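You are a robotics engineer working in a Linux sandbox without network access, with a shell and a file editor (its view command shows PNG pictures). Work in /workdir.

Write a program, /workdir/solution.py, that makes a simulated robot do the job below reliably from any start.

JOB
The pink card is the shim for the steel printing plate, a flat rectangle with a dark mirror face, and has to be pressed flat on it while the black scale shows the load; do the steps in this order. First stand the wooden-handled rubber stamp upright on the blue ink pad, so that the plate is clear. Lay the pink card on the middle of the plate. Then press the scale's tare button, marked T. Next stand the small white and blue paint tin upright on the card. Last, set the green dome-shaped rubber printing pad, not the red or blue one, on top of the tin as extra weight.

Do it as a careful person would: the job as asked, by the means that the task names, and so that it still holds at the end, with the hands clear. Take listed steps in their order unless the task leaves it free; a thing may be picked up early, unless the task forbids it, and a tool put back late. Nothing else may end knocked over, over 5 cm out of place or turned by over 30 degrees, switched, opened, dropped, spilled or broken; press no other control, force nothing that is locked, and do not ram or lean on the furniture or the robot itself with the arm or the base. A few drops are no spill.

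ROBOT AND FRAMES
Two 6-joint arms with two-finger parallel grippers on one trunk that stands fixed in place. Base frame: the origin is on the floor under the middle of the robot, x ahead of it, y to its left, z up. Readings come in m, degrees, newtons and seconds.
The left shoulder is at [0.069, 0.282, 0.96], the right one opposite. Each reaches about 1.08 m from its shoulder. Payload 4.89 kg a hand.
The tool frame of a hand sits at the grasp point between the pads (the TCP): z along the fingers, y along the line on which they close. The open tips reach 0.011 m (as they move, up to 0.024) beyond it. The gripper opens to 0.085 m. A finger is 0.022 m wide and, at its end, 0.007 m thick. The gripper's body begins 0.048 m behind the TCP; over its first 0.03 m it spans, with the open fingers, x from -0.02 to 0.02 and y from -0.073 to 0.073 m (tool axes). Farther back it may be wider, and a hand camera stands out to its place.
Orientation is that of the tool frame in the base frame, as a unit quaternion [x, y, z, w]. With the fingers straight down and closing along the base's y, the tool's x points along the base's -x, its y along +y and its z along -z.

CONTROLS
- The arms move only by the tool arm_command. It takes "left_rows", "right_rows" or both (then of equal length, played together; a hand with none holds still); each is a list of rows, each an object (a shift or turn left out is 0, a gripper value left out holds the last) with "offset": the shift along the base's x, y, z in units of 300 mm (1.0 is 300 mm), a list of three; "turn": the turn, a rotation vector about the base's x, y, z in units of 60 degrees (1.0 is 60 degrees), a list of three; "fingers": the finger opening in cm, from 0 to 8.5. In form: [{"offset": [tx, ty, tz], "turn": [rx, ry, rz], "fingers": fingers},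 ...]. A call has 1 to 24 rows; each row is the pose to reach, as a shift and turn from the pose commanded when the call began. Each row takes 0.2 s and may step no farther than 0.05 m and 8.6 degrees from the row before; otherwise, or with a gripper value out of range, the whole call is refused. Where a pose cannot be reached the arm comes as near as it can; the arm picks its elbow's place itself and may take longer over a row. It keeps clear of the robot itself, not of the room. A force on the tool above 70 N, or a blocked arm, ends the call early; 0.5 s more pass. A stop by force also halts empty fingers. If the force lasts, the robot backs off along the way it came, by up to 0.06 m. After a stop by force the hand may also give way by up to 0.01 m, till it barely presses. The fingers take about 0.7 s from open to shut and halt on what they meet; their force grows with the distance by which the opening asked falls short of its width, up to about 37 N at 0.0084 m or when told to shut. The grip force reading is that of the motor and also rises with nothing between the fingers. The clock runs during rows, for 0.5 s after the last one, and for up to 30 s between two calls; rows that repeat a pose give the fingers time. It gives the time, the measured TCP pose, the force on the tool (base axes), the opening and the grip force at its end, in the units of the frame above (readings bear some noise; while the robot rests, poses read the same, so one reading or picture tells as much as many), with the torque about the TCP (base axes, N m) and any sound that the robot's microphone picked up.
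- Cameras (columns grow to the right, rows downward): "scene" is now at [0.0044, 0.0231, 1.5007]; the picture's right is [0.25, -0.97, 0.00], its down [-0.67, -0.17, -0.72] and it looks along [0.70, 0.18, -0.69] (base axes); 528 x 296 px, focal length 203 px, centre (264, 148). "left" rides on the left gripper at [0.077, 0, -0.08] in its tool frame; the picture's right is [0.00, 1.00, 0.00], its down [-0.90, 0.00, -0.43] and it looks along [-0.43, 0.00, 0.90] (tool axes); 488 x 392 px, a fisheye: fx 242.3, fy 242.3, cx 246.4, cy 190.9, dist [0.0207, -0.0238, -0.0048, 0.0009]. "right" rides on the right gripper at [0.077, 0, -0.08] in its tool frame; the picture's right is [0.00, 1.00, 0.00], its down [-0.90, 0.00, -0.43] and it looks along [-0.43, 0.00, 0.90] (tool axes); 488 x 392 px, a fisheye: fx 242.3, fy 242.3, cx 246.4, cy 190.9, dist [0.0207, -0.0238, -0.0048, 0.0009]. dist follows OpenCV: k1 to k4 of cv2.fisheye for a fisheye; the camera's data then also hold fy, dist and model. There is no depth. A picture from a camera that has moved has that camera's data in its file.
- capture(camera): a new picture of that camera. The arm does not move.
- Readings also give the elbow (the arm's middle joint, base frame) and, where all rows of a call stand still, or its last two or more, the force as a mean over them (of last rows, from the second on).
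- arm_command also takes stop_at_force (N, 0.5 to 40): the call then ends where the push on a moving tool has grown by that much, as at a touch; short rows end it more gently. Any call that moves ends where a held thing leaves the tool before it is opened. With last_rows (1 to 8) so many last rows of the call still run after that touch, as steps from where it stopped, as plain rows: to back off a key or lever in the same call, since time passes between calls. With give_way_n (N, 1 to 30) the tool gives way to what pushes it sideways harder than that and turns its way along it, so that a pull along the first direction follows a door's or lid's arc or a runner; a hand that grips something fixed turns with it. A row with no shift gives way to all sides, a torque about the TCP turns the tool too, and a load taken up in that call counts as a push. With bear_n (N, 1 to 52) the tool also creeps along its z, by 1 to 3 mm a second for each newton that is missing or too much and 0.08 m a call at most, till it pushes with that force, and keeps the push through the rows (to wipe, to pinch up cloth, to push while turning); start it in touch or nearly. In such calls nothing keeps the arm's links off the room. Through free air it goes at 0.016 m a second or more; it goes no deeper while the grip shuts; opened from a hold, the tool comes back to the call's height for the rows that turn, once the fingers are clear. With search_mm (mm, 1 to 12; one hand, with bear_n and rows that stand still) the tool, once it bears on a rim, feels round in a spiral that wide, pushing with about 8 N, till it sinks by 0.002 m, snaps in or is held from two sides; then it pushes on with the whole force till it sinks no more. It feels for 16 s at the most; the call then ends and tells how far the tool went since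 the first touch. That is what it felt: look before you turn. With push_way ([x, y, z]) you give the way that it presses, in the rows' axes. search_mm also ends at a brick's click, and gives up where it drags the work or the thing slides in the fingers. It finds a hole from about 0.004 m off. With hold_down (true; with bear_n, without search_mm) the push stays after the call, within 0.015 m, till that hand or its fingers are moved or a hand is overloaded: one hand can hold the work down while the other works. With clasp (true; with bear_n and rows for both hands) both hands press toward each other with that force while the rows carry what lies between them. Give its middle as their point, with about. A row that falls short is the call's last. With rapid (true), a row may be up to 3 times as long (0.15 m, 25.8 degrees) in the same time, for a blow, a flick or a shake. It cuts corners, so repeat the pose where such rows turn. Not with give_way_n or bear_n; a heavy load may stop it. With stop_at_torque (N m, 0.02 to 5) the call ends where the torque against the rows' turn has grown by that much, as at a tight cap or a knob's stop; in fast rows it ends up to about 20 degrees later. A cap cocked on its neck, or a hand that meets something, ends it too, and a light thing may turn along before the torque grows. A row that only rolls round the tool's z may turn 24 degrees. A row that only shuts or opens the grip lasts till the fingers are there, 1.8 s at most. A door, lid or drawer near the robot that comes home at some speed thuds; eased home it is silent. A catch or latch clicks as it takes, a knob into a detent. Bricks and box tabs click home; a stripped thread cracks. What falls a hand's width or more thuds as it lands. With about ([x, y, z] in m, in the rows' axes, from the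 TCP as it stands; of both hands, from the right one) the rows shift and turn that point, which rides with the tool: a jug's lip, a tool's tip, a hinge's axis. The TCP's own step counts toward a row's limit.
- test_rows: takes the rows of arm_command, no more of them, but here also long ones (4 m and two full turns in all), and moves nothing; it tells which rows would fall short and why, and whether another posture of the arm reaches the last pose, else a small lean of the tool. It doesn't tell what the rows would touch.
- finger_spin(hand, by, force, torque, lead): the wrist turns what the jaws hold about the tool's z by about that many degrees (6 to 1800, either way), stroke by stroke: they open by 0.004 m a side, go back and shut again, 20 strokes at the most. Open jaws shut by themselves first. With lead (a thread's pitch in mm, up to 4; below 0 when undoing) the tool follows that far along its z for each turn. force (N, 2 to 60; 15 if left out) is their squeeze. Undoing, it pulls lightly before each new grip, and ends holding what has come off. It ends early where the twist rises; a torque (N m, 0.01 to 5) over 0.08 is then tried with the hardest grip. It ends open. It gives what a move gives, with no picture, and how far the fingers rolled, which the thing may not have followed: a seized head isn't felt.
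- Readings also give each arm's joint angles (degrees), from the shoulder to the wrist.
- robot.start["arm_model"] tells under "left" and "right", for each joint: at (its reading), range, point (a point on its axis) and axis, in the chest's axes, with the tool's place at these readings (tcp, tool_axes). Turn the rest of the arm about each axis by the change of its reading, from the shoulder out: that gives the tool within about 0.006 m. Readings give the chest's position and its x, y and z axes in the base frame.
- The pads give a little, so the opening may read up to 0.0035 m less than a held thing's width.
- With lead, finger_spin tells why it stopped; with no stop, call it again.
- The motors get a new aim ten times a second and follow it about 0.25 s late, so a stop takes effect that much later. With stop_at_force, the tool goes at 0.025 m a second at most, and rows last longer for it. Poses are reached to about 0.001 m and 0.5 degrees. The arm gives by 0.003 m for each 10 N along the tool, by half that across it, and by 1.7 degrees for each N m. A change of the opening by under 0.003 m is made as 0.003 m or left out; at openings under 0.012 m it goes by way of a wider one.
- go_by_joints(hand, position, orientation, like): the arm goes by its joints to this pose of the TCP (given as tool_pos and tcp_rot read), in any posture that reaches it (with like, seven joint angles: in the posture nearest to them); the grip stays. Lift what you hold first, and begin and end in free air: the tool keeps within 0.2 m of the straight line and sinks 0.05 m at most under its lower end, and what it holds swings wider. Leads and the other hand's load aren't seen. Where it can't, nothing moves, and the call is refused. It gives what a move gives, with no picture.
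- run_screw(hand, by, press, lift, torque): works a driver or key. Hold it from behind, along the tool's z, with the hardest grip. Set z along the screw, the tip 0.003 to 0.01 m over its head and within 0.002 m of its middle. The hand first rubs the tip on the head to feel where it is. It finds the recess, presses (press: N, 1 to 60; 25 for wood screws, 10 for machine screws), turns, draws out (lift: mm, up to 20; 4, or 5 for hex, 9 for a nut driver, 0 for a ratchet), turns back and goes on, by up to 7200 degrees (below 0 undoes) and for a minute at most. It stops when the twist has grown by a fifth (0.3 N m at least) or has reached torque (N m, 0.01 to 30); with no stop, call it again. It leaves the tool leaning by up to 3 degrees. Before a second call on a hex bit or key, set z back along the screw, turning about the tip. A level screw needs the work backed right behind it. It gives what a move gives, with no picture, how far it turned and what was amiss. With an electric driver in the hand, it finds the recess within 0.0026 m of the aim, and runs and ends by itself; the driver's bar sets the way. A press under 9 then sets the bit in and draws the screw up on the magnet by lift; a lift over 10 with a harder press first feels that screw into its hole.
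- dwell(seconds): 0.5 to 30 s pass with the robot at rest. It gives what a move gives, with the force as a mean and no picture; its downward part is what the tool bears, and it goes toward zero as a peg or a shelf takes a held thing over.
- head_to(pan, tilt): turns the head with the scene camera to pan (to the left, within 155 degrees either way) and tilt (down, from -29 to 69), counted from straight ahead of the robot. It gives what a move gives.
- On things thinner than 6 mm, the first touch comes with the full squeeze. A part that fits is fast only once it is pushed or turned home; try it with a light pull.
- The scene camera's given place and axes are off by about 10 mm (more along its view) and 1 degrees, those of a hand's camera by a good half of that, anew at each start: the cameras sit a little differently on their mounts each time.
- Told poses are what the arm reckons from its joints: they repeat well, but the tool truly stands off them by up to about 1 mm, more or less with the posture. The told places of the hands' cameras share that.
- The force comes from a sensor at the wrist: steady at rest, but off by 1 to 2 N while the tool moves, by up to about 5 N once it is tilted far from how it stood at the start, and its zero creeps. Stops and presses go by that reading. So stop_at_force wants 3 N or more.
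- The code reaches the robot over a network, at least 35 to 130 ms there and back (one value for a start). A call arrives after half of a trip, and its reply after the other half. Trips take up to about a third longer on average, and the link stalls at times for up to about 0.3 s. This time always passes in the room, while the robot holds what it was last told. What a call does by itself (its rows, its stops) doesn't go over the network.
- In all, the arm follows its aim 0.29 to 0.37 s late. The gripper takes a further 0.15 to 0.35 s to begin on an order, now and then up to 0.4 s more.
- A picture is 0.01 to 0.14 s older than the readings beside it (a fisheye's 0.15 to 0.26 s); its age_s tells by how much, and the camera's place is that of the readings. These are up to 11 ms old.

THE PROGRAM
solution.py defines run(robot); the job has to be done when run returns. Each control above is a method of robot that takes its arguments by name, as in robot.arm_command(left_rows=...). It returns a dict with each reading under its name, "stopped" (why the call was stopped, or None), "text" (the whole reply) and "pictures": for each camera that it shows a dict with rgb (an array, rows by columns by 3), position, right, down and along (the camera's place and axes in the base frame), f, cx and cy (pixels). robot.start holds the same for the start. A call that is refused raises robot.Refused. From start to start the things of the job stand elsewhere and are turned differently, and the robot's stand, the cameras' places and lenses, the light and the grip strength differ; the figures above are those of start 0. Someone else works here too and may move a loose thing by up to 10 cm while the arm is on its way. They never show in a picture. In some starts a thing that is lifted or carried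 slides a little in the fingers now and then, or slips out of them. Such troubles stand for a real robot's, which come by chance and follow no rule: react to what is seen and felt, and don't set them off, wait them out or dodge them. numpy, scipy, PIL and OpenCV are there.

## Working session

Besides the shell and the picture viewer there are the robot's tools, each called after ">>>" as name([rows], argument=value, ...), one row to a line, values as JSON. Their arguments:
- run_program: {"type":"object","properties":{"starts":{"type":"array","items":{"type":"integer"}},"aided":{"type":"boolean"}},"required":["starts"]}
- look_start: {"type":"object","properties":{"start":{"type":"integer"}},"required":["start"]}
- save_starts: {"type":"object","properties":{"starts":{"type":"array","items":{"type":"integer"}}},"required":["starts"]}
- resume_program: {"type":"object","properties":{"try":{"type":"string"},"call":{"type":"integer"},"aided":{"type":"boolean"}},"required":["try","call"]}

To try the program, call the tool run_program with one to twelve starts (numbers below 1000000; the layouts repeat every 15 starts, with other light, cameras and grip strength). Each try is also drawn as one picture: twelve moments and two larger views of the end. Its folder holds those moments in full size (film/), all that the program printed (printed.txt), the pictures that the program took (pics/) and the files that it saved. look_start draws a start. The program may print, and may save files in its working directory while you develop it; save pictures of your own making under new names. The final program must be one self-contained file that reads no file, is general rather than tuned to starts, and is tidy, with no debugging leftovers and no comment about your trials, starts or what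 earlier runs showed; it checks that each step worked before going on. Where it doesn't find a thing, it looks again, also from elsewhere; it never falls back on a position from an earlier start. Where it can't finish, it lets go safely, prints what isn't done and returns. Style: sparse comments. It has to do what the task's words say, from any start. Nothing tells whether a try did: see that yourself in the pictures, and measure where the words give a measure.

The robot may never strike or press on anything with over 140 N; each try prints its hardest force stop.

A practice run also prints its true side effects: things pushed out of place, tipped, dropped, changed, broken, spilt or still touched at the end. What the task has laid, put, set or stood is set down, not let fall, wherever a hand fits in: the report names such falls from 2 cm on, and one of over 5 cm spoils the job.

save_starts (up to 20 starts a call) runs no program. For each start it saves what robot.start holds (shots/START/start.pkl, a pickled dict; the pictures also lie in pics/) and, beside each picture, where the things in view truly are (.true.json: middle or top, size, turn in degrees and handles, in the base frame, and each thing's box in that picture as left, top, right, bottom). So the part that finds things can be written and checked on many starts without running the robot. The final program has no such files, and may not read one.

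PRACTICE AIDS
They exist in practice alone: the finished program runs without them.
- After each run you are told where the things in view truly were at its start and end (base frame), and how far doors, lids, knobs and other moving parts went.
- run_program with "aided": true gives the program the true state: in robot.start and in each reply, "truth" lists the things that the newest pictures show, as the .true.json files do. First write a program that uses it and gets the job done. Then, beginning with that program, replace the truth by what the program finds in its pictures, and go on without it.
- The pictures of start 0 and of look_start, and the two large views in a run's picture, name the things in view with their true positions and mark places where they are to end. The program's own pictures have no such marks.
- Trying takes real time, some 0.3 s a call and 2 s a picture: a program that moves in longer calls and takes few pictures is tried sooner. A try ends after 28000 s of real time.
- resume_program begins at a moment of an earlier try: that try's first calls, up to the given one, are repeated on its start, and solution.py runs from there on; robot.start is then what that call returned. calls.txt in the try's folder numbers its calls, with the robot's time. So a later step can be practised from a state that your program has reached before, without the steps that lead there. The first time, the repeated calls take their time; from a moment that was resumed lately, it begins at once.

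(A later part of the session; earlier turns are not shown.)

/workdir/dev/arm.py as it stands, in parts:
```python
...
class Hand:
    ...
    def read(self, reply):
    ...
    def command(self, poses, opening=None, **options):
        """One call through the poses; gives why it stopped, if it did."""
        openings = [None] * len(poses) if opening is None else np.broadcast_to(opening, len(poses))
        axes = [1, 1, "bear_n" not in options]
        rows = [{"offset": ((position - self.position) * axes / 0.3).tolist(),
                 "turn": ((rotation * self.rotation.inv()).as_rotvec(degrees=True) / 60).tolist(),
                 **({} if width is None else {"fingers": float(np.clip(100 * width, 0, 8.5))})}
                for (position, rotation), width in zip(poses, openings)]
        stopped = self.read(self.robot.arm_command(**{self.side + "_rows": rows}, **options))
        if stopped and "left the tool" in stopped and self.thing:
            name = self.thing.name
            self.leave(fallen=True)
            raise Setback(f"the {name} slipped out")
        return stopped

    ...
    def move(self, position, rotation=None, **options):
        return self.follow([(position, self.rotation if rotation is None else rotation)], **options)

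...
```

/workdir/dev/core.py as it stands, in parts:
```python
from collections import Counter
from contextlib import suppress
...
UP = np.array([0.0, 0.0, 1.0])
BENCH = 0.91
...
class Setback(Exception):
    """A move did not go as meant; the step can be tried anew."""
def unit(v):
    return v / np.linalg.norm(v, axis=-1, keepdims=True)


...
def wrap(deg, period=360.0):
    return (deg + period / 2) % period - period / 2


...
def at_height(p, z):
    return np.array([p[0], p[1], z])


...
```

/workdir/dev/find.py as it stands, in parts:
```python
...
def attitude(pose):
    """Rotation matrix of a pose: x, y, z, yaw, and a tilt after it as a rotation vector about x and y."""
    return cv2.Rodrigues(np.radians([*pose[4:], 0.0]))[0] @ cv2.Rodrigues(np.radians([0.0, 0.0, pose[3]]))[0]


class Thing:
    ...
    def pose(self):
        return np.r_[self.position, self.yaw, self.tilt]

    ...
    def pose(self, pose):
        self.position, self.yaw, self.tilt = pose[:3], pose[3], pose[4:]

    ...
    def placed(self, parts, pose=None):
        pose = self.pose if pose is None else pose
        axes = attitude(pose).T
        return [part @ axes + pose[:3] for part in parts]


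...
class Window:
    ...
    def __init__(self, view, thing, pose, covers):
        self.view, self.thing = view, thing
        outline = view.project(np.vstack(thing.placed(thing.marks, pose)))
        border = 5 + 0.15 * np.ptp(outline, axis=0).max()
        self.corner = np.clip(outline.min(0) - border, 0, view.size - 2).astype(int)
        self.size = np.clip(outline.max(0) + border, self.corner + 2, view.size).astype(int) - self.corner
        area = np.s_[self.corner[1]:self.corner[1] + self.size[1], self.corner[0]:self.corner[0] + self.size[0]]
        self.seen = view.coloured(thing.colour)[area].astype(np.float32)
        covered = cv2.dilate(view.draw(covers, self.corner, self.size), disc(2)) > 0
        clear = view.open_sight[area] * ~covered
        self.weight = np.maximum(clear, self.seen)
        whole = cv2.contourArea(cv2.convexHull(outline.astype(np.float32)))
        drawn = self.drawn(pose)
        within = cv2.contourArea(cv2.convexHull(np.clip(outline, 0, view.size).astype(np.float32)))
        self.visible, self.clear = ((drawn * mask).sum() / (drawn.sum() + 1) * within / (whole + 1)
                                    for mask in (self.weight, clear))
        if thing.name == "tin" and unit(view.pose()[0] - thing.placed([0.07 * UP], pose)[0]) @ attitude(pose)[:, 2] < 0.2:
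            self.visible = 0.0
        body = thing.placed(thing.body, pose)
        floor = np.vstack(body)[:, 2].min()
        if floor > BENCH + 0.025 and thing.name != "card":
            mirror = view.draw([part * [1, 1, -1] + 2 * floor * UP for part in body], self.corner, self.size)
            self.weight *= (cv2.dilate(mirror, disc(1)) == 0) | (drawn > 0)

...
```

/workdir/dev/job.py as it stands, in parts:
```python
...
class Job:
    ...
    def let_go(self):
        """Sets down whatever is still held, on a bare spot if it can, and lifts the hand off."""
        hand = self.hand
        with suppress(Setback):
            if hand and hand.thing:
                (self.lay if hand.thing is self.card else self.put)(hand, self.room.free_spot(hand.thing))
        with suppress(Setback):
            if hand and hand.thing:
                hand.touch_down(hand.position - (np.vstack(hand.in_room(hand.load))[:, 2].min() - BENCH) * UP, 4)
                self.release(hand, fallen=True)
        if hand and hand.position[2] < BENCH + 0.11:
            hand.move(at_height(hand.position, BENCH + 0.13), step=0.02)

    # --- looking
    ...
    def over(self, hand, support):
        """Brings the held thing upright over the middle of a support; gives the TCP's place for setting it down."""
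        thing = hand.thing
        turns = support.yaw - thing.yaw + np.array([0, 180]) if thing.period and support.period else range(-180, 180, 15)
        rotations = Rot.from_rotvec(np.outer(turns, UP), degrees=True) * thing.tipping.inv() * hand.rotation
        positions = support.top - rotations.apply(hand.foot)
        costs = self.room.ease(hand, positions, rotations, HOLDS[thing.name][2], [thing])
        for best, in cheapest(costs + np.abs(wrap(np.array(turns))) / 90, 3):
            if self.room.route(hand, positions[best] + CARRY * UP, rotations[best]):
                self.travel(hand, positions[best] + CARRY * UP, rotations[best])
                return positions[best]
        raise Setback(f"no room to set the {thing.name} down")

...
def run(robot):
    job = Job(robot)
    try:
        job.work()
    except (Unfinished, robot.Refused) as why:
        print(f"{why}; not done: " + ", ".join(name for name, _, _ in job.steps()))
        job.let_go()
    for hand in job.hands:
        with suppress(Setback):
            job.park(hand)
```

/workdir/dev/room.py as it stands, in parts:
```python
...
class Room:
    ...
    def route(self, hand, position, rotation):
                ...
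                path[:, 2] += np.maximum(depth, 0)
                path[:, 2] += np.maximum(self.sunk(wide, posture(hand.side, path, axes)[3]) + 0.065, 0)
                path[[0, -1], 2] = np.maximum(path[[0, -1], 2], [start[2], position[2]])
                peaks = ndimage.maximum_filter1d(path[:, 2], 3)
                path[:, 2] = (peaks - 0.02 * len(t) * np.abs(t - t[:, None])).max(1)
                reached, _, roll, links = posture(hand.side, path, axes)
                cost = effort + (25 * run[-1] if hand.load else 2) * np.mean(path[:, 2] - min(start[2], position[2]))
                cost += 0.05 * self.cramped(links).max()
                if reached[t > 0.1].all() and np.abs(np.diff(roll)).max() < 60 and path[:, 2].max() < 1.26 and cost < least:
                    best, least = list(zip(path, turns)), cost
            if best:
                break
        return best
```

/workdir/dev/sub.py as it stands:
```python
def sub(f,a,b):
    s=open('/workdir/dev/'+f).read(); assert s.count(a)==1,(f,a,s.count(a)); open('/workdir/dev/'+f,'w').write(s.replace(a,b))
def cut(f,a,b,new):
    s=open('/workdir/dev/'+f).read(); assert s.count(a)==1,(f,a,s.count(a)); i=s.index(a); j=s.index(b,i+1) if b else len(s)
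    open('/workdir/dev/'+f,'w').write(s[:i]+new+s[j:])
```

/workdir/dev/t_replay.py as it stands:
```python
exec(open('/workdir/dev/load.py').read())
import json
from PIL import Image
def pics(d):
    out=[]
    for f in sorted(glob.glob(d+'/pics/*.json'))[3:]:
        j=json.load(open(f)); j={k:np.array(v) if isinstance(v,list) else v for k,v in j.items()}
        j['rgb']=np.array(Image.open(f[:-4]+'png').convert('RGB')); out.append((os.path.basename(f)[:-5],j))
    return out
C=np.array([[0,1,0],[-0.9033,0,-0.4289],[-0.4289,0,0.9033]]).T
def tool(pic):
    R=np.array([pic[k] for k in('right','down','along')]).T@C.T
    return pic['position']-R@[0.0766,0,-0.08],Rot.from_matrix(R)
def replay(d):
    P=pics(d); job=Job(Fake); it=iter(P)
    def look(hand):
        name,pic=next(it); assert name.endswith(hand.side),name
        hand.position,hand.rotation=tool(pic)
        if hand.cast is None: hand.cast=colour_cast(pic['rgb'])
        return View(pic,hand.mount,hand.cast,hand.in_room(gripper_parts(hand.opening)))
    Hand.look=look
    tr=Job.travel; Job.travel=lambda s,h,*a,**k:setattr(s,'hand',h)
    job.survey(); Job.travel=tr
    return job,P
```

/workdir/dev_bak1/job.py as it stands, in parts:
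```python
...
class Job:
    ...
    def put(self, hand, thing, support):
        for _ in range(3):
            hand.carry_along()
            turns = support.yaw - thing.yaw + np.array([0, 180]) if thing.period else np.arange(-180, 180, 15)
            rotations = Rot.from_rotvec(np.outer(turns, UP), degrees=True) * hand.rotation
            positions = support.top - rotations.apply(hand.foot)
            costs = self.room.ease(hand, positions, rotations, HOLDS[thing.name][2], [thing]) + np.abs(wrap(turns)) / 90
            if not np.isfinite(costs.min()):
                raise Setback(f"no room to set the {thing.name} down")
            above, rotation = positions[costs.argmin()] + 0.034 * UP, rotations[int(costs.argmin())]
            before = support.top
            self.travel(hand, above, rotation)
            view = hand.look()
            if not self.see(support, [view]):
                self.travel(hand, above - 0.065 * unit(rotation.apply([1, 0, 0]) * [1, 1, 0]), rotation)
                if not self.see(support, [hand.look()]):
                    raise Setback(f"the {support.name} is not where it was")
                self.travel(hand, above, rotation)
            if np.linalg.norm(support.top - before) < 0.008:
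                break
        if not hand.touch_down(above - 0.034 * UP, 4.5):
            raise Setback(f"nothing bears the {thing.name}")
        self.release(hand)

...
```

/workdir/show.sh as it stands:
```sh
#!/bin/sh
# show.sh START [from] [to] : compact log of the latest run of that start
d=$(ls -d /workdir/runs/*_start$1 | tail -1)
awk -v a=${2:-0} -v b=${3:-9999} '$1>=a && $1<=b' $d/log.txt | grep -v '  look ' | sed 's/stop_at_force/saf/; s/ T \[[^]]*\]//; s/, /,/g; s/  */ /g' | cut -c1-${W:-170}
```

View /workdir/v/a.png

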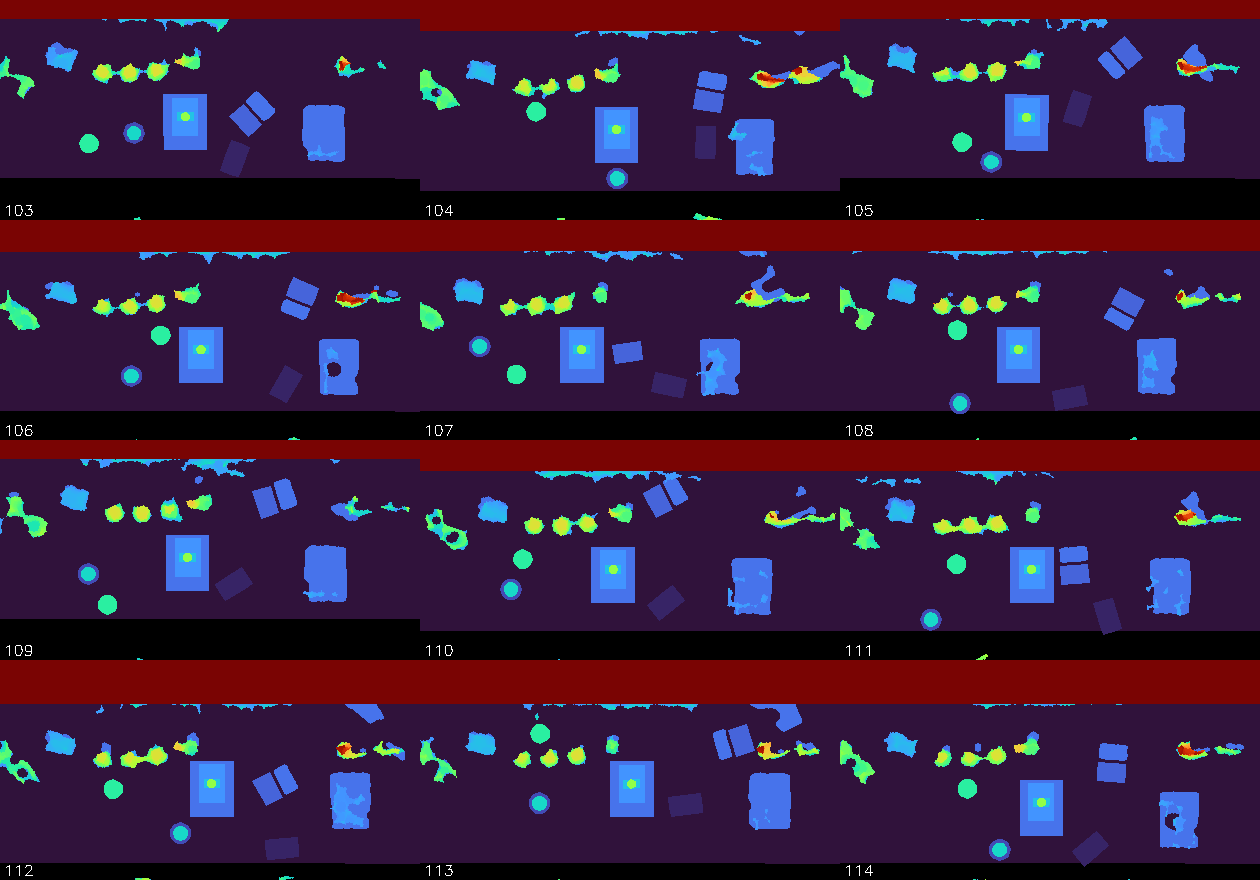

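```bash
cd /workdir; W=150 ./show.sh 13 | grep -E "SEE_FALLEN|SLIDE|RAISED|PINCH|SURVEY|bear" | cut -c1-150 | head -60; python3 -c "
from scipy.spatial import cKDTree; import numpy as np
print(cKDTree(np.empty((0,2))).query_ball_point(np.ones((3,2)),0.1,return_length=True), cKDTree(np.empty((0,3))).query_ball_point(np.empty((0,3)),0.1,return_length=True))"; python3 -m pyflakes --version; awk 'length>120{print FILENAME": "FNR": "length}' dev/{core,view,survey,find,scale,arm,room,job}.py
```

```text
 0 0.0 SURVEY
 67 106.7 SLIDE 
 77 127.5 cmd right 24 {'bear_n': 9} [0.4388,-0.0647,0.9232] F [2.5,-0.5,7.9] op 0.0856 0.8 
 78 129.0 cmd right 4 {'bear_n': 9} [0.4285,-0.0676,0.923] F [3.2,0.5,9.0] op 0.0856 0.9 
 81 131.9 PINCH left
101 172.8 RAISED in lay_card Setback('MISCHIEF card')
115 198.9 SEE_FALLEN card True [0.5185 0.1465 0.93 ] -7.5 [ -0. -10.] err [-0.6 -0.5] 0.5 true [0.519 0.147 0.929] tilt 10 2.5s
115 198.9 SLIDE 
126 223.4 cmd left 24 {'bear_n': 9} [0.512,0.1088,0.953] F [-1.0,4.2,7.8] op 0.0 27.9 
127 228.8 cmd left 24 {'bear_n': 9} [0.5043,0.0627,0.9509] F [-0.6,4.7,8.2] op 0.0 28.0 
128 232.3 cmd left 14 {'bear_n': 9} [0.5,0.0382,0.941] F [0.2,-0.1,2.8] op 0.0 28.4 
142 256.8 SEE_FALLEN card True [0.5118 0.0719 0.9287] 155.8 [ 2. -14.] err [ 0.7 -0.1] 0.8 true [0.511 0.072 0.928] tilt 14 3.0s
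142 256.8 SLIDE 
152 280.2 cmd left 24 {'bear_n': 9} [0.5047,0.0353,0.9449] F [-0.4,0.8,2.6] op 0.0 28.4 
153 285.7 cmd left 24 {'bear_n': 9} [0.4979,-0.0052,0.9339] F [1.4,5.0,7.9] op 0.0 27.7 
154 288.9 cmd left 13 {'bear_n': 9} [0.494,-0.02,0.9339] F [0.7,6.7,9.8] op 0.0 27.9 
168 314.1 SEE_FALLEN card True [0.5107 0.0623 0.9273] 155.4 [ 7. -13.] err [0.6 0.2] 1.4 true [0.51 0.062 0.927] tilt 14 2.1s
168 314.1 SLIDE 
179 342.0 cmd left 24 {'bear_n': 9} [0.5038,0.0254,0.9418] F [-0.7,1.0,4.1] op 0.0 25.2 
180 347.4 cmd left 24 {'bear_n': 9} [0.4959,-0.0121,0.934] F [0.8,6.4,10.1] op 0.0 19.2 
181 352.1 cmd left 20 {'bear_n': 9} [0.49,-0.0378,0.934] F [2.2,5.1,8.5] op 0.0 18.7 
195 377.4 SEE_FALLEN card True [0.5105 0.0562 0.9265] 154.6 [ 12. -12.] err [ 0.3 -0. ] 0.6 true [0.51 0.056 0.926] tilt 16 2.5s
195 377.4 SLIDE 
206 406.3 cmd left 24 {'bear_n': 9} [0.5016,0.0216,0.9407] F [-0.5,0.8,4.9] op 0.0 24.7 
207 411.8 cmd left 24 {'bear_n': 9} [0.4942,-0.0116,0.9341] F [0.9,6.4,10.8] op 0.0 20.8 
208 416.6 cmd left 21 {'bear_n': 9} [0.4865,-0.0411,0.9338] F [0.9,6.4,10.0] op 0.0 21.5 
222 442.1 SEE_FALLEN card True [0.509 0.051 0.9246] 153.4 [ 20. -11.] err [ 0.9 -0.3] 0.4 true [0.508 0.051 0.924] tilt 22 2.7s
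222 442.1 SLIDE 
233 471.2 cmd left 24 {'bear_n': 9} [0.502,0.0134,0.9395] F [0.2,1.4,4.2] op 0.0 24.9 
234 476.7 cmd left 24 {'bear_n': 9} [0.4947,-0.0258,0.934] F [1.2,6.7,10.4] op 0.0 21.0 
235 481.3 cmd left 20 {'bear_n': 9} [0.4893,-0.0536,0.9339] F [1.3,5.0,7.9] op 0.0 21.2 
249 506.9 SEE_FALLEN card True [0.5088 0.0485 0.9239] 152.0 [ 19. -10.] err [0.7 0.3] 0.0 true [0.508 0.048 0.923] tilt 21 3.2s
249 506.9 SLIDE 
260 536.2 cmd left 24 {'bear_n': 9} [0.5003,0.0119,0.9395] F [-1.1,1.1,4.5] op 0.0 25.3 
261 541.7 cmd left 24 {'bear_n': 9} [0.4933,-0.0239,0.9338] F [1.1,6.5,10.9] op 0.0 28.2 
262 546.5 cmd left 21 {'bear_n': 9} [0.4849,-0.0567,0.934] F [1.0,4.7,8.5] op 0.0 28.1 
276 572.1 SEE_FALLEN card True [0.5085 0.0461 0.9234] 151.1 [ 18. -10.] err [ 0.4 -0.1] 0.1 true [0.508 0.046 0.923] tilt 20 2.9s
276 572.1 SLIDE 
287 601.0 cmd left 24 {'bear_n': 9} [0.499,0.0079,0.9384] F [0.5,1.3,5.8] op 0.0 24.9 
288 606.4 cmd left 24 {'bear_n': 9} [0.491,-0.0256,0.9339] F [0.9,6.7,10.4] op 0.0 28.1 
289 610.7 cmd left 18 {'bear_n': 9} [0.4851,-0.0485,0.9339] F [1.4,5.7,9.2] op 0.0 28.4 
303 636.2 SEE_FALLEN card True [0.508 0.0442 0.923 ] 150.4 [ 17. -10.] err [0.9 0. ] 0.4 true [0.507 0.044 0.922] tilt 19 2.3s
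303 636.2 SLIDE 
314 664.1 cmd left 24 {'bear_n': 9} [0.5,0.0079,0.9391] F [0.2,1.5,6.1] op 0.0 24.4 
315 669.6 cmd left 24 {'bear_n': 9} [0.4919,-0.0274,0.9341] F [1.2,6.2,10.5] op 0.0 28.0 
316 674.4 cmd left 21 {'bear_n': 9} [0.4848,-0.0588,0.9339] F [1.7,6.5,9.7] op 0.0 28.0 
330 699.4 SEE_FALLEN card True [0.5077 0.0423 0.9224] 149.8 [ 17. -10.] err [0.6 0.1] -0.2 true [0.507 0.042 0.922] tilt 19 2.1s
330 699.4 SLIDE 
341 726.9 cmd left 24 {'bear_n': 9} [0.5,0.007,0.9391] F [0.1,1.7,6.0] op 0.0 24.9 
342 732.3 cmd left 24 {'bear_n': 9} [0.4916,-0.0301,0.9341] F [1.5,5.2,8.2] op 0.0 28.6 
343 737.0 cmd left 20 {'bear_n': 9} [0.4851,-0.0594,0.9341] F [1.5,6.2,9.5] op 0.0 28.2 
357 762.6 SEE_FALLEN card True [0.5077 0.0403 0.922 ] 149.3 [ 16. -10.] err [0.5 0.1] 0.3 true [0.507 0.04 0.921] tilt 18 3.1s
357 762.6 SLIDE 
368 792.0 cmd left 24 {'bear_n': 9} [0.4848,0.013,0.9391] F [1.5,1.2,4.6] op 0.0 24.5 
369 797.5 cmd left 24 {'bear_n': 9} [0.4626,-0.0146,0.934] F [4.1,3.9,7.8] op 0.0 28.4 
370 802.9 cmd left 24 {'bear_n': 9} [0.4409,-0.0402,0.934] F [3.5,5.3,8.7] op 0.0 27.9 
371 805.8 cmd left 11 {'bear_n': 9} [0.4388,-0.0435,0.9339] F [3.1,5.2,8.8] op 0.0 28.4 
385 831.6 SEE_FALLEN card True [0.506 0.0391 0.9217] 149.0 [ 16. -10.] err [ 0.9 -0.1] -0.0 true [0.505 0.039 0.921] tilt 18 10.5s
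385 831.6 SLIDE 
396 868.9 cmd left 24 {'bear_n': 9} [0.4787,0.0115,0.9379] F [1.2,1.5,5.1] op 0.0 24.8 
[0 0 0] []
dev/find.py: 101: 122
dev/room.py: 143: 124
dev/job.py: 267: 121
python3.13: No module named pyflakes
```

```bash
cd /workdir && python3 - <<'E'
exec(open('dev/sub.py').read())
sub('arm.py','''        stopped = self.read(self.robot.arm_command(**{self.side + "_rows": rows}, **options))
''','''        try:
            stopped = self.read(self.robot.arm_command(**{self.side + "_rows": rows}, **options))
        except self.robot.Refused as why:
            raise Setback(f"a move was refused: {why}") from why
''')
sub('job.py','''        if hand and hand.position[2] < BENCH + 0.11:
            hand.move(at_height(hand.position, BENCH + 0.13), step=0.02)
''','''        with suppress(Setback):
            if hand and hand.position[2] < BENCH + 0.11:
                hand.move(at_height(hand.position, BENCH + 0.13), step=0.02)
''')
sub('job.py','except (Unfinished, robot.Refused) as why:','except Unfinished as why:')
sub('find.py','''        if thing.name == "tin" and unit(view.pose()[0] - thing.placed([0.07 * UP], pose)[0]) @ attitude(pose)[:, 2] < 0.2:
''','''        facing = unit(view.pose()[0] - thing.placed([0.07 * UP], pose)[0]) @ attitude(pose)[:, 2]
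        if thing.name == "tin" and facing < 0.2:
''')
sub('room.py','''                if reached[t > 0.1].all() and np.abs(np.diff(roll)).max() < 60 and path[:, 2].max() < 1.26 and cost < least:
''','''                possible = reached[t > 0.1].all() and np.abs(np.diff(roll)).max() < 60 and path[:, 2].max() < 1.26
                if possible and cost < least:
''')
sub('job.py','''        turns = support.yaw - thing.yaw + np.array([0, 180]) if thing.period and support.period else range(-180, 180, 15)
''','''        aligned = thing.period and support.period
        turns = support.yaw - thing.yaw + np.array([0, 180]) if aligned else np.arange(-180, 180, 15)
''')
sub('job.py','np.abs(wrap(np.array(turns)))','np.abs(wrap(turns))')
sub('core.py','from collections import Counter','''"""Stands the stamp on the ink pad, lays the card on the plate, tares the scale, and stacks the tin and green pad."""
from collections import Counter''')
E
./build.sh && awk 'length>120{print FILENAME": "FNR": "length}' solution.py; wc -l solution.py; python3 - <<'E'
import ast,re,collections
s=open('/workdir/solution.py').read(); t=ast.parse(s)
names=collections.Counter(re.findall(r'[A-Za-z_]\w*',s))
defs=set()
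for n in ast.walk(t):
    if isinstance(n,(ast.FunctionDef,ast.ClassDef)): defs.add(n.name)
    if isinstance(n,ast.Name) and isinstance(n.ctx,ast.Store): defs.add(n.id)
    if isinstance(n,ast.Attribute) and isinstance(n.ctx,ast.Store): defs.add(n.attr)
    if isinstance(n,ast.alias): defs.add(n.asname or n.name)
print('used once:',[d for d in defs if names[d]<2])
for f in ast.walk(t):
    if isinstance(f,ast.FunctionDef):
        st={n.id for n in ast.walk(f) if isinstance(n,ast.Name) and isinstance(n.ctx,ast.Store)}|{a.arg for a in f.args.args}
        ld={n.id for n in ast.walk(f) if isinstance(n,ast.Name) and isinstance(n.ctx,ast.Load)}
        if st-ld-{'_','self'}: print(f.name,st-ld-{'_','self'})
E
grep -nE "open\(|pickle|truth|imwrite|print\(" solution.py
```

```text
1420 solution.py
used once: []
1401:                print(why)
1416:        print(f"{why}; not done: " + ", ".join(name for name, _, _ in job.steps()))
```

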